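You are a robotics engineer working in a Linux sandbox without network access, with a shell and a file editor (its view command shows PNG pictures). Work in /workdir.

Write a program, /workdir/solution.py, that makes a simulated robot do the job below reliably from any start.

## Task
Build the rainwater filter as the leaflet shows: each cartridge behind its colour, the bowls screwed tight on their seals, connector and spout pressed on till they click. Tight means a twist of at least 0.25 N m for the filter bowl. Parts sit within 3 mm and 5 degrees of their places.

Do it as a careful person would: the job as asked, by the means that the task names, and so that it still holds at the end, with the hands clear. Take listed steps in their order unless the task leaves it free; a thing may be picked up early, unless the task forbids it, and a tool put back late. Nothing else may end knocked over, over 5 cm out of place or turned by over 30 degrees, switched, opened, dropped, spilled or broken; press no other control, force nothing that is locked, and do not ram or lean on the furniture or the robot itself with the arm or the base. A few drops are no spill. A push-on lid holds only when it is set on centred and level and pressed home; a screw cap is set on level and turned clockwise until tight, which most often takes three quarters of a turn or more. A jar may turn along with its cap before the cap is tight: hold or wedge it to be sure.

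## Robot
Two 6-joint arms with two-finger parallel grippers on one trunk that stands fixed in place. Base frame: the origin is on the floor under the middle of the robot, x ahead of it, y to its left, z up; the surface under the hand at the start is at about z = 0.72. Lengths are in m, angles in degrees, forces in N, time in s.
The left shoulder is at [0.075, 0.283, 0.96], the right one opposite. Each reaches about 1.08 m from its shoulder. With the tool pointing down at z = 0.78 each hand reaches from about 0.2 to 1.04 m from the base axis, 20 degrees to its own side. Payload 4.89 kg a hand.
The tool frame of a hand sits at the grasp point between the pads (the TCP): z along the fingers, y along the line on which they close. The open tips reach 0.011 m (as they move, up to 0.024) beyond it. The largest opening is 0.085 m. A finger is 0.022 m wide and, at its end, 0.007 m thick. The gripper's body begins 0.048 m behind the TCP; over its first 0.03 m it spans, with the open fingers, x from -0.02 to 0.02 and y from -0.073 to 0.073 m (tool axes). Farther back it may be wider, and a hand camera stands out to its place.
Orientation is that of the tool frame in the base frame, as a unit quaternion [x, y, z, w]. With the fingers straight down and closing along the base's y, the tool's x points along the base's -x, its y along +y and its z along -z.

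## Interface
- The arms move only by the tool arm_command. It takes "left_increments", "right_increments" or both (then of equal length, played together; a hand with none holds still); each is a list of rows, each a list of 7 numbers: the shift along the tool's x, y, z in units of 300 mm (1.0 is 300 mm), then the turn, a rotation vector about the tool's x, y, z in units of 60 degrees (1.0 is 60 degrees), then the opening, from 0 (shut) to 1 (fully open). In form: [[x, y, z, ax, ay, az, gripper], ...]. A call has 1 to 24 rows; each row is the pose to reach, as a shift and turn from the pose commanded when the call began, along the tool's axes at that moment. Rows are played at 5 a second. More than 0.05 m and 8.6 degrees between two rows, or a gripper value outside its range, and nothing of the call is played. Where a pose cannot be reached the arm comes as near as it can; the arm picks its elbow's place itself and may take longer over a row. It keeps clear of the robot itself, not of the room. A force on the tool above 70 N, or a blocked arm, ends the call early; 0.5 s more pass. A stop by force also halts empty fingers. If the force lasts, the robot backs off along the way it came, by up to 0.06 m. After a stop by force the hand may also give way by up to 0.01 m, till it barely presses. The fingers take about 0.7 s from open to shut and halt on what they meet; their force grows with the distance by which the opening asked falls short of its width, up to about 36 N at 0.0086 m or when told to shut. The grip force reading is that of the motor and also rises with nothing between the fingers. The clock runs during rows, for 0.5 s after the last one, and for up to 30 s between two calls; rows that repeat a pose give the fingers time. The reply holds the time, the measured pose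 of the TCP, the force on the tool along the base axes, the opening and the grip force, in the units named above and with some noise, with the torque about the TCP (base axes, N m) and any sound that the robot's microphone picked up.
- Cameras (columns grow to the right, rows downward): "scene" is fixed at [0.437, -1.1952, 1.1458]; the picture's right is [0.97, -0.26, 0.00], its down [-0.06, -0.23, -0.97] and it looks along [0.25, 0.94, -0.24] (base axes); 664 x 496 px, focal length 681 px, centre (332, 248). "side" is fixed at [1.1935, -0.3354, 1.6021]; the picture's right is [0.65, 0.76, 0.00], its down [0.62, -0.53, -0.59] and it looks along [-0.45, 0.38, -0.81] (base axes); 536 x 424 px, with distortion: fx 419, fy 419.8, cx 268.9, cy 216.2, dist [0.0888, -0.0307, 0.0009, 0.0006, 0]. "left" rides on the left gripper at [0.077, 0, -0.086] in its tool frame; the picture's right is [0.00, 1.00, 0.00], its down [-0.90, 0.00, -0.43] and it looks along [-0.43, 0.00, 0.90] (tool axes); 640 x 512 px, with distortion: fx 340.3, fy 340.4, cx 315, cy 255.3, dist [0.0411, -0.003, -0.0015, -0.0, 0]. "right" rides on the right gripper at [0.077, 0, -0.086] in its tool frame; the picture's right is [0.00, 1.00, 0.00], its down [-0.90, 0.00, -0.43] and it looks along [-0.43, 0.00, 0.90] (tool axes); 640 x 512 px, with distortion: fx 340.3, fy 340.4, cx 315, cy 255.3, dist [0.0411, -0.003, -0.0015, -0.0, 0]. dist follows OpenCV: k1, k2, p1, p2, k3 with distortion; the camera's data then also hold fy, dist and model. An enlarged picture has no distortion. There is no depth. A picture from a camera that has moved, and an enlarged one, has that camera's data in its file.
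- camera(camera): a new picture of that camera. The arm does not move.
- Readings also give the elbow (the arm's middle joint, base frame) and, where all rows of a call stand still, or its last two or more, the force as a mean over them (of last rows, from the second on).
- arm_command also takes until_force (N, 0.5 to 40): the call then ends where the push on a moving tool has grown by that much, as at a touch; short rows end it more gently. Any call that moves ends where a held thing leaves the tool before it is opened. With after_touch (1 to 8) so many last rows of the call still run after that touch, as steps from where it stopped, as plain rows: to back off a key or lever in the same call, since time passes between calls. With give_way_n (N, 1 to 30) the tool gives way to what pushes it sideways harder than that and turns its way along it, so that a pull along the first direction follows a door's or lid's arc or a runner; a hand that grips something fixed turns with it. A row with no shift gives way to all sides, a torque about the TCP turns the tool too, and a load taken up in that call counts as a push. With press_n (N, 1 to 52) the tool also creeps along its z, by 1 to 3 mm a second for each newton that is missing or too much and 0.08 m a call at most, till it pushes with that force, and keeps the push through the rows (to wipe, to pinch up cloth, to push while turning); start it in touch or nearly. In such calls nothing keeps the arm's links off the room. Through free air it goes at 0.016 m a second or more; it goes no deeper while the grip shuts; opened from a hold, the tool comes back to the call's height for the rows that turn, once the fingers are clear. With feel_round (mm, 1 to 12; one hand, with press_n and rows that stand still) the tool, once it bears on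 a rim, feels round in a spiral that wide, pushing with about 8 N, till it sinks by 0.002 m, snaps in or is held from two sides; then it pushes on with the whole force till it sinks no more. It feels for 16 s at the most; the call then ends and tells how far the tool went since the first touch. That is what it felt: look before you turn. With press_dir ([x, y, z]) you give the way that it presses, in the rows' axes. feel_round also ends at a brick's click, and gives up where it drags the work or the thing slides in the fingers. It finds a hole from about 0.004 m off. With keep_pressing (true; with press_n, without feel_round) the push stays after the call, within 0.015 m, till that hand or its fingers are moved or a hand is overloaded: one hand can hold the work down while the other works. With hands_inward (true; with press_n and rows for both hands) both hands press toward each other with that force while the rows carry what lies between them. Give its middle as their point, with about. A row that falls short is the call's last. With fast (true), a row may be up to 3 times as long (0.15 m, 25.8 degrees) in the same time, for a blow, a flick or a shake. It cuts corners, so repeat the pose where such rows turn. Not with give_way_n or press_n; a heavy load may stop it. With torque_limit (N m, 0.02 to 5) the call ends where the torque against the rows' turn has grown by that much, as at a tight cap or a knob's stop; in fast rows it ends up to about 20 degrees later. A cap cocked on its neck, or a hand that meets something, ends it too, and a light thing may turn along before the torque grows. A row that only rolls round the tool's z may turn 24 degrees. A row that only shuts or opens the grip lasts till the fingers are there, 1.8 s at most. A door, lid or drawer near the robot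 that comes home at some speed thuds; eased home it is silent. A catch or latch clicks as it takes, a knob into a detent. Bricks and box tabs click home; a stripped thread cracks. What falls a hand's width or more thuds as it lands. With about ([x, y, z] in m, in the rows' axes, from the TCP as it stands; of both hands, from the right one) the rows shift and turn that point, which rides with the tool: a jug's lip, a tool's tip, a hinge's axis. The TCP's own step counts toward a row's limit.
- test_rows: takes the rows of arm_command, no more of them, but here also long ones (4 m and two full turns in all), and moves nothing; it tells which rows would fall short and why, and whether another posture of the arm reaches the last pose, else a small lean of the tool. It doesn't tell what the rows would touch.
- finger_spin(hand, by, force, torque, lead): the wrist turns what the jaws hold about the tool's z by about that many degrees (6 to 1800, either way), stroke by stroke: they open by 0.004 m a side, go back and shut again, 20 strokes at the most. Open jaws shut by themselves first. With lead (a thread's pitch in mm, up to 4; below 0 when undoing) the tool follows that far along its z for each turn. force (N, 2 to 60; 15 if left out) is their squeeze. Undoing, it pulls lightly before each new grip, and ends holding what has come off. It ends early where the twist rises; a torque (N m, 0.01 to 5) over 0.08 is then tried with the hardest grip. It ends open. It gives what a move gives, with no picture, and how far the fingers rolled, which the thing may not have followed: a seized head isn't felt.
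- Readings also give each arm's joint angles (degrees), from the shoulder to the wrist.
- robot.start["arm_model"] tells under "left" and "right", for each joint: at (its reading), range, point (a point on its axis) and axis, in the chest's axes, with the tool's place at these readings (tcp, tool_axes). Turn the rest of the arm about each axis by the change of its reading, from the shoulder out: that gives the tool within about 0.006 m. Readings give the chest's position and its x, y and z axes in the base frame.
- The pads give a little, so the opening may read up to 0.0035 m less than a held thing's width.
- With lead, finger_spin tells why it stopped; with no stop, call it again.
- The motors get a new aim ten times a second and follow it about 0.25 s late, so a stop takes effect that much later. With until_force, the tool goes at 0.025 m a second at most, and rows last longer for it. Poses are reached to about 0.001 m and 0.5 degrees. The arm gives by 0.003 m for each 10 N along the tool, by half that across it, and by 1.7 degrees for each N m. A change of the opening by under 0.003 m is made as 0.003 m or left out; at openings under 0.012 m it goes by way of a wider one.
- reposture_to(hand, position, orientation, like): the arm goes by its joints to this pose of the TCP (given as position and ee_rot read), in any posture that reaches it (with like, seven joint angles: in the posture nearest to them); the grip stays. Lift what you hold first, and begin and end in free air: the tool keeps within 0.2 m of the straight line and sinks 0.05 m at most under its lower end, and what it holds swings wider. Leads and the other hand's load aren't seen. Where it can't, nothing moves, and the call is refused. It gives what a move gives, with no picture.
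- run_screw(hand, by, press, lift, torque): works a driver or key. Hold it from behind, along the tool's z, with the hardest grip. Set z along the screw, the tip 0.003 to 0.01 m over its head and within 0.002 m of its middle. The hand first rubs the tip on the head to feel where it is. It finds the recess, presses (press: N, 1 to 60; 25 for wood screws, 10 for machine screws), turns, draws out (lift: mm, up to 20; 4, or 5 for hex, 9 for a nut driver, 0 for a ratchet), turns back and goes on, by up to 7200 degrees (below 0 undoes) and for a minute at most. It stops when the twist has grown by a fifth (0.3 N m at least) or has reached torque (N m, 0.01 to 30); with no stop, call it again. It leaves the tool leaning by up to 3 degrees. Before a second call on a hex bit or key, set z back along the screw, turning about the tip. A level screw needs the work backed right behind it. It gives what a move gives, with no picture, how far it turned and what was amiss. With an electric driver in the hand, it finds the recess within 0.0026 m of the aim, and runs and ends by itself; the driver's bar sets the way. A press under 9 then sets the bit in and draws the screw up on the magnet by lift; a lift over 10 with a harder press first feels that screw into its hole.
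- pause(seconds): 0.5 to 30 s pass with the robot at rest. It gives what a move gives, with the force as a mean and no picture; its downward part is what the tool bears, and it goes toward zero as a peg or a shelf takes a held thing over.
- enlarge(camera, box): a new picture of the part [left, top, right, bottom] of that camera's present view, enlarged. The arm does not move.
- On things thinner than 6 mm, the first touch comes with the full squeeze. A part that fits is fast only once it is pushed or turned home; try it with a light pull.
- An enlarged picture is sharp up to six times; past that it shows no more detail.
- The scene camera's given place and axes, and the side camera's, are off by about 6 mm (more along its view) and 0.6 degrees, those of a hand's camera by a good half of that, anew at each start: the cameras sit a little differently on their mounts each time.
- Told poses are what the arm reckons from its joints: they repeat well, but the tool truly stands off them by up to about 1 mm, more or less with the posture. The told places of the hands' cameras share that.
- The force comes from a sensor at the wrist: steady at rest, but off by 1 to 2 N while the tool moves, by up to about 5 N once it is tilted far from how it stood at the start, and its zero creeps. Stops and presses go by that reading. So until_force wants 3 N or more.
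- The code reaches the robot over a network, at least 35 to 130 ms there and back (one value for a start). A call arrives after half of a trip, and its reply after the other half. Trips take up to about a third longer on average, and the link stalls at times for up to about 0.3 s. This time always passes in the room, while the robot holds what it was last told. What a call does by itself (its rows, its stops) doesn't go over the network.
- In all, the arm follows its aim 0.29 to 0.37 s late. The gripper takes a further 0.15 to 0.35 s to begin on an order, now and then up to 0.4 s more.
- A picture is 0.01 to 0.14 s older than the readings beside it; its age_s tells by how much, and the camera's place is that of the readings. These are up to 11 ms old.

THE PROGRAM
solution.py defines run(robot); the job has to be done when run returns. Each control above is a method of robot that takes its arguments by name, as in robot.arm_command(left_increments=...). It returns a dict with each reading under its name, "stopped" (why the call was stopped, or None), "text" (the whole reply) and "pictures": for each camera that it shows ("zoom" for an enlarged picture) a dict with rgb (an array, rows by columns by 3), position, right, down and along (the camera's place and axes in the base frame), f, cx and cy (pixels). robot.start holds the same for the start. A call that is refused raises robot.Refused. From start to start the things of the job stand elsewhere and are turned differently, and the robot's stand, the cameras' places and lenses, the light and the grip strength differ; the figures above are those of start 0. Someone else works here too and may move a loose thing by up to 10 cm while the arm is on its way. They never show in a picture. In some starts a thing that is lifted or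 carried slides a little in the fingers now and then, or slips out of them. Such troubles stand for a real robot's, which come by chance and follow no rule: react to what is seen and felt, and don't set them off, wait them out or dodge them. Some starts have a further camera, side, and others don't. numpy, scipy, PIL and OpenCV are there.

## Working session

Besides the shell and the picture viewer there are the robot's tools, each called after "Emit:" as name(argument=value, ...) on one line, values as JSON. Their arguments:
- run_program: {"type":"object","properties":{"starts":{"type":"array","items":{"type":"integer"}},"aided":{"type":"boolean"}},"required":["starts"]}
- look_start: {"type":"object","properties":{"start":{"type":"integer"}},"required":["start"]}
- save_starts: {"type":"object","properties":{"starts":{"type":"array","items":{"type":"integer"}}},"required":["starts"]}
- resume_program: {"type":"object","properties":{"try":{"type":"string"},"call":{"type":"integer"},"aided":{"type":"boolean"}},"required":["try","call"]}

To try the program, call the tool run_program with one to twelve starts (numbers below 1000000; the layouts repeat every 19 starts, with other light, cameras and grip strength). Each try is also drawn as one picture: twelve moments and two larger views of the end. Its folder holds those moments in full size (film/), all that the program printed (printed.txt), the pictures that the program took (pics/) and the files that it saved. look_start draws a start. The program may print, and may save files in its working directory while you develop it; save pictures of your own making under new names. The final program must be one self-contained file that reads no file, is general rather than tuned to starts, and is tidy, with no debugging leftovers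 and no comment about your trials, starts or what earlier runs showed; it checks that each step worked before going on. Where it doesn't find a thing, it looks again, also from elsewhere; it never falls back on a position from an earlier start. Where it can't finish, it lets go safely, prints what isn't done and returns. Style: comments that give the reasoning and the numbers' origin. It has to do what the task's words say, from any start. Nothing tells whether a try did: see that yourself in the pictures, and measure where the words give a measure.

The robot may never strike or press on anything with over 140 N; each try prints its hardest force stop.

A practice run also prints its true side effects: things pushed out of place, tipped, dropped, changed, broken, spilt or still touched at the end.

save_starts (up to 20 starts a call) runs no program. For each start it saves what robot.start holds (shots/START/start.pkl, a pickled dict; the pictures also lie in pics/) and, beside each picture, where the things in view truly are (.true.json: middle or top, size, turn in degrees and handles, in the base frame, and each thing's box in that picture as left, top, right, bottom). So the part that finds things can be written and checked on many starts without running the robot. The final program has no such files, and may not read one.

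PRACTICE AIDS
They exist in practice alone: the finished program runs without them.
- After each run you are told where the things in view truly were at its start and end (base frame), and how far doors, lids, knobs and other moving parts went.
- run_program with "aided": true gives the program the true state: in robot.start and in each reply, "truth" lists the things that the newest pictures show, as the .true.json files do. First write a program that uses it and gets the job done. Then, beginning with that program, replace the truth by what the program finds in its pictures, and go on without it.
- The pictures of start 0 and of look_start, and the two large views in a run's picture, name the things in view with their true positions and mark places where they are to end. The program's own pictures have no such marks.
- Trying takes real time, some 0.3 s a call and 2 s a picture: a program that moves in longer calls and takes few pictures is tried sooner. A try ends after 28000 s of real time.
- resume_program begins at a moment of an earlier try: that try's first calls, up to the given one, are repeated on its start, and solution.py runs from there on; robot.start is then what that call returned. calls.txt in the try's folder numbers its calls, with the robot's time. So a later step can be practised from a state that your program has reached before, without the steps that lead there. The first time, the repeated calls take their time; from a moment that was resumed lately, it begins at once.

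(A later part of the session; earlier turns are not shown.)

```bash
cd /workdir; ls; ls src; wc -l src/*.py; cat build.py; cat lg.sh
```

```text
build.py
cal.pkl
cuts.pkl
last.sh
lg.sh
m1.py
m2.py
mock.py
mont.py
o1.txt
o2.txt
pics
replay.py
runs
sf.py
shots
solution.py
spouts.pkl
src
start0
summ.py
summ.txt
summ2.py
t1.py
t10.py
t11.py
t12.py
t13.py
t14.py
t15.py
t16.py
t17.py
t17b.py
t18.py
t19.py
t2.py
t20.py
t21.py
t22.py
t23.py
t24.py
t25.py
t3.py
t4.py
t5.py
t6.py
t7.py
t8.py
t9.py
t_cal.py
tint.pkl
v
__pycache__
a_head.py
b_arm.py
c_models.py
c_shapes.py
collect.py
d_view.py
data.py
dev.py
e_see.py
exp_lib.py
f_search.py
g_hand.py
h_plan.py
i_bench.py
j_job.py
tools.py
z_dev.py
   113 src/a_head.py
    67 src/b_arm.py
    68 src/c_models.py
   147 src/c_shapes.py
   142 src/collect.py
   137 src/d_view.py
    11 src/data.py
    75 src/dev.py
   128 src/e_see.py
    63 src/exp_lib.py
    81 src/f_search.py
   106 src/g_hand.py
   148 src/h_plan.py
   273 src/i_bench.py
   419 src/j_job.py
    31 src/tools.py
   103 src/z_dev.py
  2112 total
import sys
MODS=('a_head','b_arm','c_shapes','c_models','d_view','e_see','f_search','g_hand','h_plan','i_bench','j_job')
s=''.join(open(f'/workdir/src/{m}.py').read() for m in MODS)
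if len(sys.argv)>1:
    s+='\n\nDEV_MODE=%r\n'%sys.argv[1:]+open('/workdir/src/z_dev.py').read()
compile(s,'s','exec'); open('/workdir/solution.py','w').write(s); print(s.count('\n'),'lines')
#!/bin/bash
# lg.sh start from to [pattern to drop]
d=$(ls -d /workdir/runs/*_start$1 | tail -1)
awk -v a=$2 -v b=$3 '$1+0>=a && $1+0<=b' $d/log.txt | grep -vE "${4:-\. camera}" | sed -E 's/ +/ /g; s/\[ /[/g; s/ yaw -?0.0//; s/ tilt 0.0//; s/\|h0.0 t0.0//; s/until_force/uf/; s/the force on the tool changed by as much as was asked/TOUCH/; s/stopped: //; s/ Tz-?0.0[0-3]//' | cut -c1-${W:-170}
```

```bash
cd /workdir/src; cat a_head.py b_arm.py c_shapes.py c_models.py
```

```text
"""Builds the rainwater filter in the leaflet's order: seals, cartridges, bowls, hose connector, spout.

Lengths are in m, angles in degrees, forces in N. A pose is a 4 x 4 matrix in the robot's base frame.
A part's own frame has its origin in the middle of its underside and z along its axis; the spout's
arch points along its x, and so does the filter base from its inlet to its outlet.
"""
import functools
import itertools
from collections import namedtuple

import cv2
import numpy as np
from scipy.optimize import least_squares
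from scipy.spatial import ConvexHull
from scipy.spatial.transform import Rotation

MM = 0.001
EX, EY, EZ = np.eye(3)
HANDS = ("left", "right")
TABLE = 0.72  # the height of the table top, from the task


class Trouble(Exception):
    """A step went wrong in a way that looking again and a new attempt may mend."""


# ---------------------------------------------------------------------------------------------
# Poses
# ---------------------------------------------------------------------------------------------

def pose(position=(0, 0, 0), rotation=np.eye(3)):
    """One pose, or a stack of them if position or rotation is a stack."""
    position, rotation = np.asarray(position, float), np.asarray(rotation, float)
    T = np.zeros(np.broadcast_shapes(position.shape[:-1], rotation.shape[:-2]) + (4, 4))
    T[..., :3, :3], T[..., :3, 3], T[..., 3, 3] = rotation, position, 1
    return T


def spin(axis, degrees):
    vectors = np.asarray(degrees, float)[..., None] * axis
    matrices = Rotation.from_rotvec(vectors.reshape(-1, 3), degrees=True).as_matrix()
    return matrices.reshape(vectors.shape + (3,))


def turn(axis, degrees):
    return pose(rotation=spin(axis, degrees))


def nudge(six):
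    """The pose for a shift (m) and a rotation vector (rad)."""
    return pose(six[:3], cv2.Rodrigues(np.array(six[3:], float))[0])


def inverse(T):
    back = np.swapaxes(T[..., :3, :3], -1, -2)
    return pose(-(back @ T[..., :3, 3:])[..., 0], back)


def carry(T, points):
    return points @ np.swapaxes(T[..., :3, :3], -1, -2) + T[..., None, :3, 3]


def shifted(T, vector):
    return pose(T[..., :3, 3] + vector, T[..., :3, :3])


def backed(T, distance):
    """A tool pose drawn back along its fingers."""
    return T @ pose([0, 0, -distance])


def unit(v):
    return v / np.maximum(np.linalg.norm(v, axis=-1, keepdims=True), 1e-12)


def heading(v):
    return np.degrees(np.arctan2(v[..., 1], v[..., 0]))


def wrap(degrees):
    return (degrees + 180) % 360 - 180


def tilt_of(T):
    return np.degrees(np.arccos(np.clip(T[..., 2, 2], -1, 1)))


def gap(A, B):
    """Distance and angle between two poses."""
    cosine = (np.einsum("...ij,...ij", A[..., :3, :3], B[..., :3, :3]) - 1) / 2
    return np.linalg.norm(A[..., :3, 3] - B[..., :3, 3], axis=-1), np.degrees(np.arccos(np.clip(cosine, -1, 1)))


def blend(A, B, shares):
    """Poses on the straight way from A to B."""
    step = inverse(A) @ B
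    vector = Rotation.from_matrix(step[:3, :3]).as_rotvec()
    shares = np.asarray(shares, float)[:, None]
    return A @ pose(shares * step[:3, 3], Rotation.from_rotvec(shares * vector).as_matrix())


def pointing(azimuth, lean):
    """Tool axes with the fingers leaning from straight down toward the azimuth, the camera trailing."""
    return spin(EZ, azimuth) @ spin(EY, -np.asarray(lean, float)) @ np.diag([-1.0, 1.0, -1.0])


def circle(count):
    angles = (np.arange(count) + 0.5) * 2 * np.pi / count
    return np.stack([np.cos(angles), np.sin(angles), np.zeros(count)], axis=1)


def grid(*axes):
    return np.array(list(itertools.product(*axes)), float)


# ---------------------------------------------------------------------------------------------
# An arm's reach
# ---------------------------------------------------------------------------------------------

class Linkage:
    """Closed-form kinematics of one arm, elbow up, with its measures taken from robot.start["arm_model"].

    Its six angles are: the heading of the arm's plane, the upper arm from the vertical, the elbow's
    bend, the pitch of the last but one axis, the tool's lean out of the plane, and the tool's roll.
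    """

    # The joints' ranges less a margin. A straight elbow cannot yield, and with the tool square to the
    # arm's plane the wrist spins wildly, so both are kept well away.
    LOW = np.array([-160, -60, 14, -60, -66, -171])
    HIGH = np.array([160, 105, 150, 110, 66, 171])

    def __init__(self, model, chest):
        points = np.array(model["point"]) + chest
        across = np.array(model["axis"][1])
        in_plane = lambda v: np.linalg.norm(v - (v @ across) * across)
        self.foot = points[0]
        self.upper, self.fore = in_plane(points[3] - points[1]), in_plane(points[4] - points[3])
        self.offset = (points[5] - self.foot) @ across
        tcp, tool_z, fifth = np.array(model["tcp"]) + chest, np.array(model["tool_axes"][2]), unit(np.array(model["axis"][5]))
        self.wrist, self.tool = abs((tcp - points[5]) @ fifth), (tcp - points[5]) @ tool_z

    @staticmethod
    def _plane(angle):
        zero = np.zeros_like(angle)
        return np.stack([np.cos(angle), np.sin(angle), zero], -1), np.stack([-np.sin(angle), np.cos(angle), zero], -1)

    def angles(self, T):
        """Angles for tool poses; out of reach the elbow's bend comes out as 0."""
        x, z = T[..., :3, 0], T[..., :3, 2]
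        centre = T[..., :3, 3] - self.tool * z - self.foot
        distance = np.hypot(centre[..., 0], centre[..., 1])
        plane = np.radians(heading(centre)) - np.arcsin(np.clip(self.offset / distance, -1, 1))
        out, across = self._plane(plane)
        fifth = unit(np.cross(z, across))
        joint = centre - self.wrist * fifth
        ahead, up = (joint * out).sum(-1), joint[..., 2]
        cosine = (ahead ** 2 + up ** 2 - self.upper ** 2 - self.fore ** 2) / (2 * self.upper * self.fore)
        bend = np.arccos(np.clip(cosine, -1, 1))
        shoulder = np.arctan2(ahead, up) - np.arctan2(self.fore * np.sin(bend), self.upper + self.fore * np.cos(bend))
        pitch = np.arctan2(fifth[..., 2], (fifth * out).sum(-1))
        lean = np.arcsin(np.clip((z * across).sum(-1), -1, 1))
        roll = np.arctan2((np.cross(-fifth, x) * z).sum(-1), (-fifth * x).sum(-1))
        return np.degrees(np.stack([plane, shoulder, bend, pitch, lean, roll], -1))

    def joints(self, q):
        """Shoulder, elbow, the wrist's three joints and the tool pose for angles."""
        plane, shoulder, bend, pitch = (np.radians(q[..., i])[..., None] for i in range(4))
        out, across = self._plane(plane[..., 0])
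        elbow = self.foot + self.upper * (np.sin(shoulder) * out + np.cos(shoulder) * EZ)
        first = elbow + self.fore * (np.sin(shoulder + bend) * out + np.cos(shoulder + bend) * EZ)
        second = first + self.offset * across
        centre = second + self.wrist * (np.cos(pitch) * out + np.sin(pitch) * EZ)
        axes = spin(EZ, q[..., 0]) @ spin(EY, -q[..., 3]) @ spin(EX, q[..., 4]) @ pointing(0, 0) @ spin(EZ, q[..., 5])
        places = np.stack([np.broadcast_to(self.foot, elbow.shape), elbow, first, second, centre], -2)
        return places, pose(centre + self.tool * axes[..., 2], axes)

    def slack(self, T):
        """Degrees left to the nearest limit; negative for a pose out of reach."""
        q = self.angles(T)
        return np.minimum(q - self.LOW, self.HIGH - q).min(-1)


# ---------------------------------------------------------------------------------------------
# Solids: everything is made of boxes and cylinders, for seeing and for keeping clear alike
# ---------------------------------------------------------------------------------------------

class Shape:
    """Boxes and cylinders, each with a frame, half sizes, a form and a paint."""

    BOX, DRUM, TUBE = range(3)  # a TUBE is a piece of a thin wire, seen as one streak rather than by its edges

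    def __init__(self, frames, halves, forms, paints):
        self.frames, self.halves, self.forms, self.paints = frames, halves, forms, paints

    def __len__(self):
        return len(self.forms)

    def __getitem__(self, rows):
        return Shape(self.frames[rows], self.halves[rows], self.forms[rows], self.paints[rows])

    def at(self, T):
        return Shape(T @ self.frames, self.halves, self.forms, self.paints)

    def _local(self, points):
        """Points (m, 3) in each solid's frame: (solids, m, 3)."""
        return (points - self.frames[:, None, :3, 3]) @ self.frames[:, :3, :3]

    def distances(self, points):
        """Signed distance of points (m, 3) from each solid: (solids, m)."""
        x, y, z = np.moveaxis(np.abs(self._local(points)), -1, 0)
        boxes = (self.forms == self.BOX)[:, None]
        hx, hy, hz = self.halves.T[..., None]
        a, b, c = np.where(boxes, x, np.hypot(x, y)) - hx, np.where(boxes, y - hy, -1), z - hz
        outside = np.sqrt(np.maximum(a, 0) ** 2 + np.maximum(b, 0) ** 2 + np.maximum(c, 0) ** 2)
        return outside + np.minimum(np.maximum(np.maximum(a, b), c), 0)

    def cast(self, eye, rays):
        """For unit rays (m, 3): how far each goes (inf for a miss), the solid that it hits and the normal there."""
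        if not len(self):
            return np.full(len(rays), np.inf), np.zeros(len(rays), int), np.zeros_like(rays)
        o = self._local(eye[None])
        d = rays @ self.frames[:, :3, :3] + 1e-9
        h = self.halves[:, None]
        enter, leave = (-np.sign(d) * h - o) / d, (np.sign(d) * h - o) / d
        a = d[..., 0] ** 2 + d[..., 1] ** 2
        b = d[..., 0] * o[..., 0] + d[..., 1] * o[..., 1]
        square = b * b - a * (o[..., 0] ** 2 + o[..., 1] ** 2 - h[..., 0] ** 2)
        root = np.sqrt(np.maximum(square, 0))
        curved = self.forms != self.BOX
        enter[curved, :, :2] = np.where(square > 0, (-b - root) / a, np.inf)[curved, :, None]
        leave[curved, :, :2] = ((-b + root) / a)[curved, :, None]
        near = enter.max(-1)
        near[(near > leave.min(-1)) | (near < 0)] = np.inf
        solid, each = near.argmin(0), np.arange(len(rays))
        depth, face, d = near[solid, each], enter[solid, each].argmax(-1), d[solid, each]
        wall = (o[solid, 0] + np.minimum(depth, 9)[:, None] * d) * [1, 1, 0]
        normal = np.where((curved[solid] & (face < 2))[:, None], unit(wall), -np.sign(d) * np.eye(3)[face])
        return depth, solid, (self.frames[solid, :3, :3] @ normal[..., None])[..., 0]

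    def skin(self, spacing):
        """Points all over the surface, shuffled so that any slice of them is a fair sample."""
        points = []
        for frame, half, form in zip(self.frames, self.halves, self.forms):
            steps = [np.linspace(-h, h, int(np.ceil(2 * h / spacing)) + 1) for h in half]
            if form == self.BOX:
                local = grid(*steps)
                local = local[(np.abs(local) >= half - 1e-9).any(1)]
            else:
                rim = circle(max(6, int(np.ceil(2 * np.pi * half[0] / spacing)))) * half[0]
                ends = grid(steps[0], steps[1], [-half[2], half[2]])
                local = np.concatenate([rim + z * EZ for z in steps[2]] + [ends[np.hypot(*ends.T[:2]) < half[0]]])
            points.append(carry(frame, local))
        points = np.concatenate(points)
        return np.random.default_rng(0).permutation(points[self.distances(points).min(0) > -0.5 * MM])

    def outline(self, eye, spacing):
        """Points on the edges that may show from the eye, their directions, and the radius of a tube there."""
        rows = []
        for frame, (hx, hy, hz), form in zip(self.frames, self.halves, self.forms):
            half, lines = np.array([hx, hy, hz]), []
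            if form == self.BOX:
                for i, (a, b) in itertools.product(range(3), grid([-1, 1], [-1, 1])):
                    lines.append((np.roll([0, a, b], i) * half, np.eye(3)[i], half[i]))
            elif form == self.TUBE:
                lines.append((np.zeros(3), EZ, max(hz, spacing / 2)))
            else:
                toward = carry(inverse(frame), eye[None])[0]
                spread = np.degrees(np.arccos(min(1, hx / (np.hypot(*toward[:2]) + 1e-9))))
                lines += [(spin(EZ, heading(toward) + s * spread)[:, 0] * hx, EZ, hz) for s in (-1, 1)]
            points, tangents = [], []
            for middle, direction, reach in lines:
                count = int(round(2 * reach / spacing))
                points.append(middle + ((np.arange(count) + 0.5) * 2 / max(count, 1) - 1)[:, None] * reach * direction)
                tangents.append(np.tile(direction, (count, 1)))
            if form == self.DRUM:
                rim = circle(max(8, int(2 * np.pi * hx / spacing)))
                ends = (-hz, hz) if hz > 0.3 * MM else (0,)
                points += [rim * hx + z * EZ for z in ends]
                tangents += [np.cross(EZ, rim)] * len(ends)
            points = carry(frame, np.concatenate(points))
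            radius = np.full(len(points), hx * (form == self.TUBE))
            rows.append(np.c_[points, np.concatenate(tangents) @ frame[:3, :3].T, radius])
        rows = np.concatenate(rows)
        return rows[:, :3], rows[:, 3:6], rows[:, 6]


def join(*shapes):
    return Shape(*(np.concatenate([getattr(s, field) for s in shapes]) for field in ("frames", "halves", "forms", "paints")))


def solid(frame, half, form, paint):
    return Shape(frame[None], np.array([half], float), np.array([form]), np.array([list(PAINTS).index(paint)]))


def between(a, b):
    """The frame midway between two points (mm), with z toward the second and x level or along x, and half their distance."""
    a, b = np.array(a) * MM, np.array(b) * MM
    z = unit(b - a)
    x = EX if abs(z[0]) < 1e-6 else unit(np.cross(z, EZ if abs(z[2]) < 0.99 else EY))
    return pose((a + b) / 2, np.stack([x, np.cross(z, x), z], 1)), np.linalg.norm(b - a) / 2


# The makers below take millimetres, as the parts were measured.

def box(xs, ys, zs, paint):
    ranges = np.array([xs, ys, zs]) * MM
    return solid(pose(ranges.mean(1)), np.abs(ranges[:, 1] - ranges[:, 0]) / 2, Shape.BOX, paint)


def bar(a, b, width, thickness, paint):
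    frame, reach = between(a, b)
    return solid(frame, [width * MM / 2, thickness * MM / 2, reach], Shape.BOX, paint)


def rod(a, b, diameter, paint, form=Shape.DRUM):
    frame, reach = between(a, b)
    return solid(frame, [diameter * MM / 2] * 2 + [reach], form, paint)


def drum(diameter, low, high, paint, x=0):
    return rod([x, 0, low], [x, 0, high], diameter, paint)


def tube(points, diameter, paint):
    """Each piece runs a little past its ends, so that the bends close."""
    return join(*(rod(a - 0.08 * diameter * unit(b - a), b + 0.08 * diameter * unit(b - a), diameter, paint, Shape.TUBE)
                  for a, b in zip(points[:-1], points[1:])))


# Colours as natural logarithms of their ratio to the table's wood, which cancels light and colour cast:
# brightness facing up, brightness facing sideways, red over green, blue over green, spread of these two.
PAINTS = dict(
    wood=(0, -0.5, 0, 0, 0.03), pale=(0.29, -0.5, -0.06, 0.01, 0.025), board=(0.1, -0.6, -0.045, -0.04, 0.025),
    paper=(0.3, 0.3, -0.13, 0.13, 0.04),
    white=(0.55, -0.05, -0.13, 0.13, 0.05), steel=(0.75, 0.1, -0.14, 0.16, 0.05), chrome=(0.5, -0.25, -0.12, 0.15, 0.06),
    grey=(-0.3, -0.8, -0.15, 0.2, 0.07), slate=(-0.36, -1.0, -0.23, 0.24, 0.06), black=(-1.15, -1.9, -0.16, 0.22, 0.15),
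    hole=(-2.3, -2.3, -0.16, 0.2, 0.2), hand=(-1.9, -1.9, -0.1, 0.15, 0.15), clear=(0.07, -0.34, -0.28, 0.24, 0.08),
    blue=(-0.1, -1.15, -0.85, 0.73, 0.25), navy=(-0.7, -1.0, -0.8, 0.85, 0.3),
    red=(-0.45, -0.8, 0.85, -0.12, 0.3), orange=(-0.5, -0.9, 0.7, -0.95, 0.35))
NECKS = (-90, 0, 90)
PORT = 156


def cartridge_shape(paint):
    return join(drum(39.2, 0, 99.5, paint), drum(15, 99.5, 99.6, "hole"), drum(15, -0.1, 0, "hole"))


def spout_shape():
    bend = np.radians(np.linspace(0, 180, 9))
    arch = np.c_[27.6 * (1 - np.cos(bend)), 0 * bend, 100.2 + 27.6 * np.sin(bend)]
    return join(drum(22, 0, 30.5, "chrome"), drum(21.5, 30.5, 31, "grey"), drum(18.3, 31, 32, "chrome"),
                tube(np.r_[[[0, 0, 32]], arch], 10, "chrome"))


def seal_shape():
    ring = circle(18) * 27.85 + [0, 0, 2.5]
    return tube(np.r_[ring, ring[:1]], 5, "red")


SHAPES = {
    "base": join(box([-179.2, 179.2], [-49.7, 49.7], [3, 28.8], "white"),
                 *(drum(48.9, 29, 45.8, "slate", x) for x in NECKS), *(drum(14, 50.5, 67.6, "white", x) for x in NECKS),
                 *(drum(14, 45.8, 50.5, "slate", x) for x in NECKS),
                 *(drum(21.8, 29, 35.5, "steel", x) for x in (-PORT, PORT)), drum(12.4, 35.5, 53, "steel", -PORT), drum(8.8, 35.5, 52.7, "steel", PORT)),
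    "leaflet": join(bar([0, 0, 0], [0, 97, 265], 420, 2, "paper"), box([-210, 210], [0, 193], [0, 2], "paper")),
    "rest": join(box([-125, 125], [-35, 35], [0, 5], "board"), *(box([-125, 125], [11 * s, 17 * s], [5, 13], "pale") for s in (-1, 1))),
    "stand": join(drum(72, 0, 11.8, "board"), drum(72, 11.8, 12, "pale"), drum(9.5, 12, 29.5, "board")),
    "seal": seal_shape(),
    "white cartridge": cartridge_shape("white"),
    "blue cartridge": cartridge_shape("blue"),
    "black cartridge": cartridge_shape("black"),
    "bowl": join(drum(58.4, 0, 13, "navy"), drum(55.4, 13, 92, "clear"), drum(58.4, 92, 112.4, "navy"), drum(52.8, 112.4, 119, "clear")),
    "connector": join(drum(29.8, 2.4, 21.5, "orange"), drum(25.2, 21.5, 39.4, "grey"), drum(12, 39.4, 56.3, "grey")),
    "spout": spout_shape(),
}


def tip_reach(width):
    """How far the fingertips stand beyond the TCP: they swing on links of 57 mm, from 11 mm when open to 24."""
    return (np.sqrt(57.15 ** 2 - (width / MM / 2 - 4.9) ** 2) - 32) * MM


def gripper_shape(width):
    half, tip = width / MM / 2, tip_reach(width) / MM
    outer = np.array([55 + 7 * half / 42.5, -63 - 24 * half / 42.5])
    parts = [box([-19, 19], [-20, 20], [-97, -48], "hand"), box([-30, 30], [-37, 37], [-97, -72], "hand"), drum(78, -150, -97, "hand"),
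             box([-55, -37], [-18, 18], [-122, -80], "hand")]
    for s in (-1, 1):
        parts += [box([-11, 11], [s * half, s * (half + 7)], [tip - 38, tip], "hand"),
                  box([-8, 8], [s * (half + 7), s * (half + 13)], [tip - 38, tip - 6], "hand"),
                  bar([0, s * (half + 7), tip - 44], [0, s * (half + 30), tip - 51], 27, 13, "hand"),
                  bar([0, s * (half + 7.8), tip - 39], [0, s * 12.7, -77], 39, 12, "hand"),
                  bar([0, s * (half + 25.7), tip - 48], [0, s * outer[0], outer[1]], 27, 12, "hand"),
                  bar([0, s * outer[0], outer[1]], [0, s * 30, -83], 27, 14, "hand")]
    return join(*parts)
```

```bash
cd /workdir/src; cat d_view.py e_see.py f_search.py
```

```text
# ---------------------------------------------------------------------------------------------
# Pictures
# ---------------------------------------------------------------------------------------------

def sample(image, uv):
    """Bilinear reading of an image at pixels uv (..., 2); cv2.remap takes under 32768 rows at once."""
    flat = uv.reshape(-1, 2).astype(np.float32)
    padded = np.zeros((-(-max(len(flat), 1) // 1024) * 1024, 2), np.float32)
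    padded[:len(flat)] = flat
    values = cv2.remap(image, padded.reshape(-1, 1024, 2), None, cv2.INTER_LINEAR, borderMode=cv2.BORDER_REPLICATE)
    return values.reshape((-1,) + image.shape[2:])[:len(flat)].reshape(uv.shape[:-1] + image.shape[2:])


class View:
    """A picture with its camera (x to the right, y down, z along the line of sight) and the fingers that screen it."""

    def __init__(self, picture, screen=None):
        self.screen = screen
        self.rgb = np.ascontiguousarray(picture["rgb"], np.uint8)
        self.size = np.array(self.rgb.shape[1::-1])
        axes = np.array([picture["right"], picture["down"], picture["along"]], float).T
        self.T = pose(picture["position"], Rotation.from_matrix(axes).as_matrix())
        self.focal = np.array([picture["f"], picture.get("fy", picture["f"])], float)
        self.centre = np.array([picture["cx"], picture["cy"]]) - 0.5  # told from the first pixel's corner
        self.dist = np.array(picture.get("dist", np.zeros(5)), float)

    @property
    def eye(self):
        return self.T[:3, 3]

    def project(self, points):
        """Pixels of points; those behind the camera or far outside its field land outside the picture."""
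        local = (points - self.eye) @ self.T[:3, :3]
        x, y = np.moveaxis(np.clip(local[..., :2] / np.maximum(local[..., 2:], 1e-6), -1.6, 1.6), -1, 0)
        k1, k2, p1, p2, k3 = self.dist
        r2 = x * x + y * y
        radial = 1 + r2 * (k1 + r2 * (k2 + r2 * k3))
        bent = np.stack([x * radial + 2 * p1 * x * y + p2 * (r2 + 2 * x * x),
                         y * radial + 2 * p2 * x * y + p1 * (r2 + 2 * y * y)], -1)
        return bent * self.focal + self.centre

    def rays(self, uv):
        """Unit directions of pixels (n, 2) in the camera's axes."""
        flat = cv2.undistortPoints(((uv - self.centre) / self.focal)[:, None], np.eye(3), self.dist)[:, 0]
        return unit(np.c_[flat, np.ones(len(flat))])

    def inside(self, uv, border=2):
        return ((uv >= border) & (uv <= self.size - 1 - border)).all(-1)

    def balance(self, tint):
        """Takes the colours relative to the table's wood, whose tint in this camera is about known."""
        colours = logs(cv2.resize(np.float32(self.rgb), None, fx=0.25, fy=0.25, interpolation=cv2.INTER_AREA)).reshape(-1, 3)
        weights = np.exp(-((colours[:, 1:] - tint) ** 2).sum(1) / (2 * 0.03 ** 2)) * (colours[:, 0] > np.log(40)) + 1e-3
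        share = weights.sum() / (weights.sum() + 200)
        tint = tint + share * (np.average(colours[:, 1:], 0, weights) - tint)
        wood = np.r_[np.average(colours[:, 0], 0, weights), tint]
        self.colours = logs(cv2.GaussianBlur(np.float32(self.rgb), (0, 0), 0.7)) - np.float32(wood)
        self.tones = tones(logs(self.rgb) - np.float32(wood))


def logs(rgb):
    """Brightness, red over green and blue over green, as logarithms; the 6 keeps the grain of black in bounds."""
    r, g, b = np.moveaxis(np.log(np.float32(rgb) + 6), -1, 0)
    return np.stack([(r + g + b) / 3, r - g, b - g], -1)


def tones(colours):
    """The same on a linear scale, on which a blurred edge stays in its place; hue counts more, as shade leaves it alone."""
    light, red, blue = np.moveaxis(colours, -1, 0)
    g = np.exp(light - (red + blue) / 3)
    r, b = g * np.exp(red), g * np.exp(blue)
    return np.stack([(r + g + b) / 3, 2 * (r - g), 2 * (b - g)], -1)


# ---------------------------------------------------------------------------------------------
# A hand camera sits up to 4 mm and 0.4 degrees off its told place: the table's grain tells how
# ---------------------------------------------------------------------------------------------

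def grain_matches(views, centre):
    """For each pair of views, the points of the table at which they show the same piece of grain."""
    side = np.arange(-0.36, 0.36, MM)
    plane = np.stack([*np.meshgrid(side + centre[0], side + centre[1]), np.full((len(side),) * 2, TABLE)], -1)
    images, masks = [], []
    for view in views:
        uv = view.project(plane)
        grey = np.log(sample(view.rgb.mean(-1, dtype=np.float32), uv) + 8)
        grain = cv2.GaussianBlur(grey, (0, 0), 1) - cv2.GaussianBlur(grey, (0, 0), 4)
        grain /= np.sqrt(cv2.GaussianBlur(grain ** 2, (0, 0), 10)) + 0.004
        images.append(np.clip(128 + 45 * grain, 0, 255).astype(np.uint8))
        # The dark fingers, and the table where it is seen at a flat angle, are left out.
        usable = view.inside(uv) & (grey > np.log(45)) & (unit(view.eye - plane)[..., 2] > 0.6)
        masks.append(np.pad(cv2.erode(np.uint8(usable), np.ones((25, 25)))[28:-28, 28:-28], 28))
    for i, j in itertools.combinations(range(len(views)), 2):
        corners = cv2.goodFeaturesToTrack(images[i], 150, 0.02, 14, mask=masks[i] * masks[j], blockSize=15)
        pairs = []
        for x, y in [] if corners is None else corners[:, 0].astype(int):
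            # A patch of 29 mm is sought within 14 mm, twice what the camera's error can make.
            scores = cv2.matchTemplate(images[j][y - 28:y + 29, x - 28:x + 29], images[i][y - 14:y + 15, x - 14:x + 15],
                                       cv2.TM_CCOEFF_NORMED)
            _, score, _, (u, v) = cv2.minMaxLoc(scores)
            if score > 0.75:
                pairs.append([[x, y], [x + u - 14, y + v - 14]])
        if pairs:
            first, second = np.float32(pairs).swapaxes(0, 1).copy()
            second = cv2.calcOpticalFlowPyrLK(images[i], images[j], first, second, winSize=(29, 29), maxLevel=0,
                                              flags=cv2.OPTFLOW_USE_INITIAL_FLOW)[0]
            yield [(k, plane[0, 0] + np.c_[cells * MM, np.zeros(len(cells))]) for k, cells in ((i, first), (j, second))]


def calibrate(views, centre):
    """Puts the views' cameras right. Gives the correction of the mount, the wood's tint and the number of good matches."""
    told = [view.T for view in views]
    spread = np.array([0.004] * 3 + [0.007] * 3 + [0.002])  # of the mount's shift and turn, and of the table's height
    errors = np.zeros(7)

    def misses(errors):
        def hit(k, rays):
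            camera = told[k] @ nudge(errors[:6])
            rays = rays @ camera[:3, :3].T
            return camera[:2, 3] + rays[:, :2] * (TABLE + errors[6] - camera[2, 3]) / rays[:, 2:]
        return np.concatenate([hit(*a) - hit(*b) for a, b in sightings])

    for _ in range(2):
        matches = list(grain_matches(views, centre))
        if not matches:
            return np.eye(4), np.zeros(2), 0
        sightings = [[(k, carry(inverse(views[k].T), points)) for k, points in pair] for pair in matches]
        for scale in (4 * MM, 2 * MM, MM, MM / 2, MM / 2):  # false matches lose their weight step by step
            weights = 1 / (1 + (misses(errors) ** 2).sum(1, keepdims=True) / scale ** 2)
            errors = least_squares(lambda e: np.r_[(misses(e) * weights).ravel() / (2 * MM), e / spread], errors,
                                   x_scale=spread, method="lm").x
        for view, camera in zip(views, told):
            view.T = camera @ nudge(errors[:6])
    wood = np.concatenate([sample(cv2.blur(np.float32(views[k].rgb), (9, 9)), views[k].project(points)) for (k, points), _ in matches])
    return nudge(errors[:6]), np.median(logs(wood), axis=0)[1:], (np.linalg.norm(misses(errors), axis=1) < MM).sum()


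# ---------------------------------------------------------------------------------------------
# Measuring a thing: its model's edges are laid onto the edges in the pictures
# ---------------------------------------------------------------------------------------------

PALETTE = np.array(list(PAINTS.values()))
CHROME, HAND, HOLE = (list(PAINTS).index(paint) for paint in ("chrome", "hand", "hole"))
WINDOW = np.arange(-4.5, 5)  # the steps across an edge at which model and picture are compared


def in_sight(scene, eye, points, slack=0.01):
    """The solids that lie in the cone from the eye round these points."""
    rays = unit(points - eye)
    middle = unit(rays.mean(0))
    toward = scene.frames[:, :3, 3] - eye
    distance = np.linalg.norm(toward, axis=1)
    size = np.arcsin(np.minimum(1, (np.linalg.norm(scene.halves, axis=1) + slack) / distance))
    return scene[np.arccos(np.clip(toward @ middle / distance, -1, 1)) < size + np.arccos(np.clip((rays @ middle).min(), -1, 1))]


def render(scene, eye, points):
    """Colour, distance and paint of what should be seen toward each point; behind all things lies the wood."""
    rays = unit(points - eye)
    scene = in_sight(scene, eye, points)
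    depth, solid, normal = scene.cast(eye, rays)
    hit = np.isfinite(depth)
    paint = np.r_[scene.paints, 0][np.where(hit, solid, -1)]
    up, side, red, blue, _ = PALETTE[paint].T
    lit = np.where(hit, np.clip(normal[:, 2], 0, 1), 1)
    # Chrome is bright where it mirrors the sky, and dull and wood-coloured where it mirrors the table.
    sky = (rays - 2 * (rays * normal).sum(1, keepdims=True) * normal)[:, 2]
    lit = np.where(paint == CHROME, np.interp(sky, [-1, 0.1, 0.45, 0.85], [-0.22, 0.13, 0.36, 1.07]), lit)
    hue = np.where(paint == CHROME, np.interp(sky, [-0.8, 0.5], [-0.3, 1]), 1)
    return np.stack([side + lit * (up - side), hue * red, hue * blue], -1), depth, paint


class Edges:
    """Short cuts across a shape's visible edges in one view, each matched with the picture at many offsets."""

    def __init__(self, shape, others, view, tolerance):
        distance = np.linalg.norm(shape.frames[:, :3, 3].mean(0) - view.eye)
        spacing = max(3 * distance / view.focal[0], shape.halves.max(1).sum() / 80, 1.5 * MM)
        points, tangents, radii = shape.outline(view.eye, spacing)
        scene = join(shape, others, view.screen)
        distance = np.linalg.norm(points - view.eye, axis=1)
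        seen = view.inside(view.project(points), 8) & (np.linalg.norm(np.cross(tangents, unit(points - view.eye)), axis=1) > 0.25)
        if seen.any():
            seen[seen] = render(scene, view.eye, points[seen])[1] > (distance - 4 * radii - 1.5 * MM)[seen]
        points, tangents, radii, distance = points[seen], tangents[seen], radii[seen], distance[seen]
        self.points, self.across = points, unit(np.cross(tangents, points - view.eye))
        self.steps = np.maximum(np.maximum(distance / view.focal[0], radii / 3), 0.25 * MM)
        reach = int(min(25, tolerance / np.median(self.steps) + 2)) if len(points) else 2
        self.offsets = np.arange(-reach, reach + 1)
        self.scores, self.clear = np.zeros((0, len(self.offsets))), np.zeros(0)
        if len(points):
            self._compare(scene, view)

    def _cuts(self, steps):
        return self.points[:, None] + (self.steps[:, None] * steps)[..., None] * self.across[:, None]

    def _compare(self, scene, view):
        colours, _, paints = render(scene, view.eye, self._cuts(WINDOW).reshape(-1, 3))
        expected = tones(colours).reshape(-1, len(WINDOW), 3) @ np.eye(3)
        expected -= expected.mean(1, keepdims=True)
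        contrast = np.sqrt((expected ** 2).sum((1, 2)) / len(WINDOW))
        keep = (contrast > 0.1) & (paints.reshape(-1, len(WINDOW)) != HAND).all(1)
        self.points, self.across, self.steps = self.points[keep], self.across[keep], self.steps[keep]
        expected, contrast = expected[keep], contrast[keep]
        seen = sample(view.tones, view.project(self._cuts(np.arange(WINDOW[0] + self.offsets[0], WINDOW[-1] + self.offsets[-1] + 1))))
        seen = np.lib.stride_tricks.sliding_window_view(seen, len(WINDOW), axis=1)
        seen = seen - seen.mean(-1, keepdims=True)
        # A correlation, damped where the picture has far less contrast than there should be: that is grain.
        self.scores = (np.einsum("nwc,nocw->no", expected, seen) / len(WINDOW) / contrast[:, None]
                       / np.sqrt((seen ** 2).mean(-1).sum(-1) + (0.3 * contrast[:, None]) ** 2))
        self.clear = np.minimum(contrast / 0.3, 1)

    def best(self, guess, spread):
        """For each cut the offset (m) and the score of the best match near the guess."""
        off = (self.offsets * self.steps[:, None] - guess[:, None]) / (spread + 1.5 * self.steps[:, None])
        peak = np.pad((self.scores[:, 1:-1] >= self.scores[:, :-2]) & (self.scores[:, 1:-1] > self.scores[:, 2:]), [(0, 0), (1, 1)])
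        rated = np.where(peak, np.maximum(self.scores, 0) * np.exp(-off ** 2 / 4), 0)
        each, index = np.arange(len(rated)), np.clip(rated.argmax(1), 1, len(self.offsets) - 2)
        before, at, after = (self.scores[each, index + k] for k in (-1, 0, 1))
        fraction = np.clip((after - before) / np.maximum(4 * at - 2 * before - 2 * after, 1e-6), -0.5, 0.5)
        return (self.offsets[index] + fraction) * self.steps, np.where(rated.max(1) > 0, at, 0)


def resemblance(shape, others, views, tolerance):
    """How well (0 to 1) a shape's edges show in the pictures as it stands: a quick test of many guesses."""
    found = [Edges(shape, others, view, tolerance) for view in views]
    return sum(e.best(0 * e.steps, tolerance)[1] @ e.clear for e in found) / (sum(e.clear.sum() for e in found) + 5)


def twists(frame, shifts, turns):
    """Ways in which a thing may be off: shifts (mm) along, and turns (degrees) about, a frame's axes."""
    axes = frame[:3, :3].T
    spins = axes * np.radians(turns)[:, None]
    return np.r_[np.c_[axes * np.array(shifts)[:, None] * MM, 0 * axes], np.c_[np.cross(frame[:3, 3], spins), spins]]


def fit(shape, T, freedom, others, views, tolerance):
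    """Refines a pose that is good to about the tolerance. Gives it with the match's quality (0 to 1) and weight."""
    total = np.zeros(len(freedom))
    for spread in [tolerance / 2 ** k for k in range(5) if tolerance / 2 ** k > 1.4 * MM] + [MM]:
        found = [e for e in (Edges(shape.at(T), others, view, spread) for view in views) if len(e.points)]
        if not found:
            return T, 0, 0
        points, across, steps, clear = (np.concatenate([getattr(e, name) for e in found]) for name in ("points", "across", "steps", "clear"))
        slopes = np.c_[across, np.cross(points, across)] @ freedom.T
        cuts = np.cumsum([len(e.points) for e in found])[:-1]
        change = np.zeros(len(freedom))
        for share in (1, 0.7, 0.5, 0.35, 0.25):
            guess = slopes @ change
            offsets, scores = np.concatenate([e.best(g, share * spread) for e, g in zip(found, np.split(guess, cuts))], axis=1)
            # Neighbouring cuts share their errors, so each counts as good to 2 steps + 0.5 mm only.
            weights = clear * scores ** 3 / (2 * steps + 0.5 * MM) ** 2 / (1 + ((offsets - guess) / (share * spread + 0.7 * steps)) ** 2)
            change = np.linalg.solve((slopes.T * weights) @ slopes + np.eye(len(freedom)), (slopes.T * weights) @ offsets - total)
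        total += change
        T = screwed(change @ freedom, T)
    agree = scores * np.exp(-((offsets - slopes @ change) / (steps + 0.7 * MM)) ** 2 / 2)
    return T, np.average(agree, weights=clear), clear.sum()


def screwed(twist, T):
    """The pose after a small motion, given as the speed of the base frame's origin and a rotation vector."""
    position = T[:3, 3] + twist[:3] + np.cross(twist[3:], T[:3, 3])
    return pose(position, cv2.Rodrigues(twist[3:])[0] @ T[:3, :3])


# ---------------------------------------------------------------------------------------------
# Finding a thing: where do all the pictures show its colours, and not round about?
# ---------------------------------------------------------------------------------------------

def likeness(colours, paints):
    """How well (0 to 1) each colour fits one of the paints rather than the wood, in any shade and at any camera's saturation."""
    fits = []
    for up, side, red, blue, spread in PALETTE[[0, *np.unique(paints)]].astype(np.float32):
        shade = np.maximum(np.maximum(colours[..., 0] - up, side - colours[..., 0]) - 0.2, 0)
        scale = np.clip((colours[..., 1] * red + colours[..., 2] * blue) / (red ** 2 + blue ** 2 + 1e-6), 0.65, 1.25)
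        miss = ((colours[..., 1] - scale * red) ** 2 + (colours[..., 2] - scale * blue) ** 2) / spread ** 2 + (shade / 0.2) ** 2
        fits.append(np.exp(-miss / 2))
    best = np.max(fits[1:], axis=0)
    return 1.2 * best / (best + fits[0] + 0.2)


def evidence(view, paints, known):
    """An image of the likeness to the paints, and of where that tells nothing: on the hand and on known things of like paint."""
    alike = likeness(PALETTE[:, [0, 2, 3]], paints) > 0.3
    masks = join(view.screen, known[alike[known.paints] | (known.forms == Shape.TUBE)])
    coarse = view.size // 8
    pixels = (grid(range(coarse[1]), range(coarse[0]))[:, ::-1] + 0.5) * view.size / coarse
    hidden = np.isfinite(masks.cast(view.eye, view.rays(pixels) @ view.T[:3, :3].T)[0]).reshape(coarse[::-1])
    free = (cv2.resize(np.float32(hidden), tuple(view.size)) < 0.05).astype(np.float32)
    return np.dstack([likeness(view.colours, paints) * free, free])


def candidates(shape, stances, known, views, centre, radius):
    """The likeliest poses within the radius, best first. Each stance is a pose at the origin, with its possible headings."""
    images = [evidence(view, shape.paints[shape.paints != HOLE], known) for view in views]
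    cell = np.clip(np.sort(shape.halves, axis=1)[:, 1].max() / 6, 2.5 * MM, 8 * MM)
    size = np.linalg.norm(shape.skin(0.02), axis=1).max() + 6 * cell
    side, patch = (cell * np.arange(-int(r / cell), int(r / cell) + 1) for r in (radius + size, size))
    cells, near = (np.stack([*np.meshgrid(a, a), np.zeros((len(a), len(a)))], -1) for a in (side, patch))
    cells[..., :2] += centre[:2]
    found = []
    for stance, headings in stances:
        heights = shape.at(stance).skin(0.01)[:, 2]
        count = int(min(4, np.ptp(heights) / 0.025 + 1))
        layers = np.quantile(heights, (np.arange(count) + 0.5) / count)
        hulls, kernels = [], []
        for z in layers:
            total = np.zeros(cells.shape[:2] + (2,), np.float32)
            for view, image in zip(views, images):
                uv = view.project(cells + z * EZ)
                total += sample(image, uv) * view.inside(uv)[..., None]
            hulls.append((total[..., 0] / (total[..., 1] + 0.3)) ** 2)  # squared, to favour what every view agrees on
            distance = shape.at(stance).distances(near.reshape(-1, 3) + z * EZ).min(0).reshape(near.shape[:2])
            kernels.append(np.float32(np.dstack([distance < cell / 3, (distance > 2 * cell) & (distance < 5 * cell)])))
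        best, best_heading = np.full(cells.shape[:2], -1.0), np.zeros(cells.shape[:2])
        for angle in headings:
            matrix = cv2.getRotationMatrix2D((len(patch) // 2,) * 2, -float(angle), 1)
            turned = (cv2.warpAffine(kernel, matrix, kernel.shape[:2]) for kernel in kernels)
            score = np.mean([cv2.filter2D(hull, -1, k[..., 0] / (k[..., 0].sum() + 1e-3) - k[..., 1] / (k[..., 1].sum() + 1e-3))
                             for hull, k in zip(hulls, turned)], axis=0)
            best_heading[score > best] = angle
            best = np.maximum(best, score)
        best[np.linalg.norm(cells[..., :2] - centre[:2], axis=-1) > radius] = -1
        for row, column in np.argwhere((best == cv2.dilate(best, np.ones((9, 9)))) & (best > 0.02)):
            found.append((best[row, column], pose(cells[row, column]) @ turn(EZ, best_heading[row, column]) @ stance))
    return sorted(found, key=lambda item: -item[0])


def showing(scene, view, points):
    """Which points are in the picture, with none of the scene or the fingers before them."""
    seen = view.inside(view.project(points), 6)
    if seen.any():
        depth = render(join(scene, view.screen), view.eye, points[seen])[1]
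        seen[seen] = depth > np.linalg.norm(points[seen] - view.eye, axis=1) - 2 * MM
    return seen


def agreement(shape, others, views):
    """How well (0 to 1) the pictures show a shape's paints where it should be seen, and how many points tell so."""
    points = shape.skin(0.008)[:300]
    paints = shape.paints[shape.paints != HOLE]
    values = np.concatenate([likeness(sample(view.colours, view.project(points)), paints)[showing(join(shape, others), view, points)]
                             for view in views])
    return values.sum() / max(len(values), 1), len(values)
```

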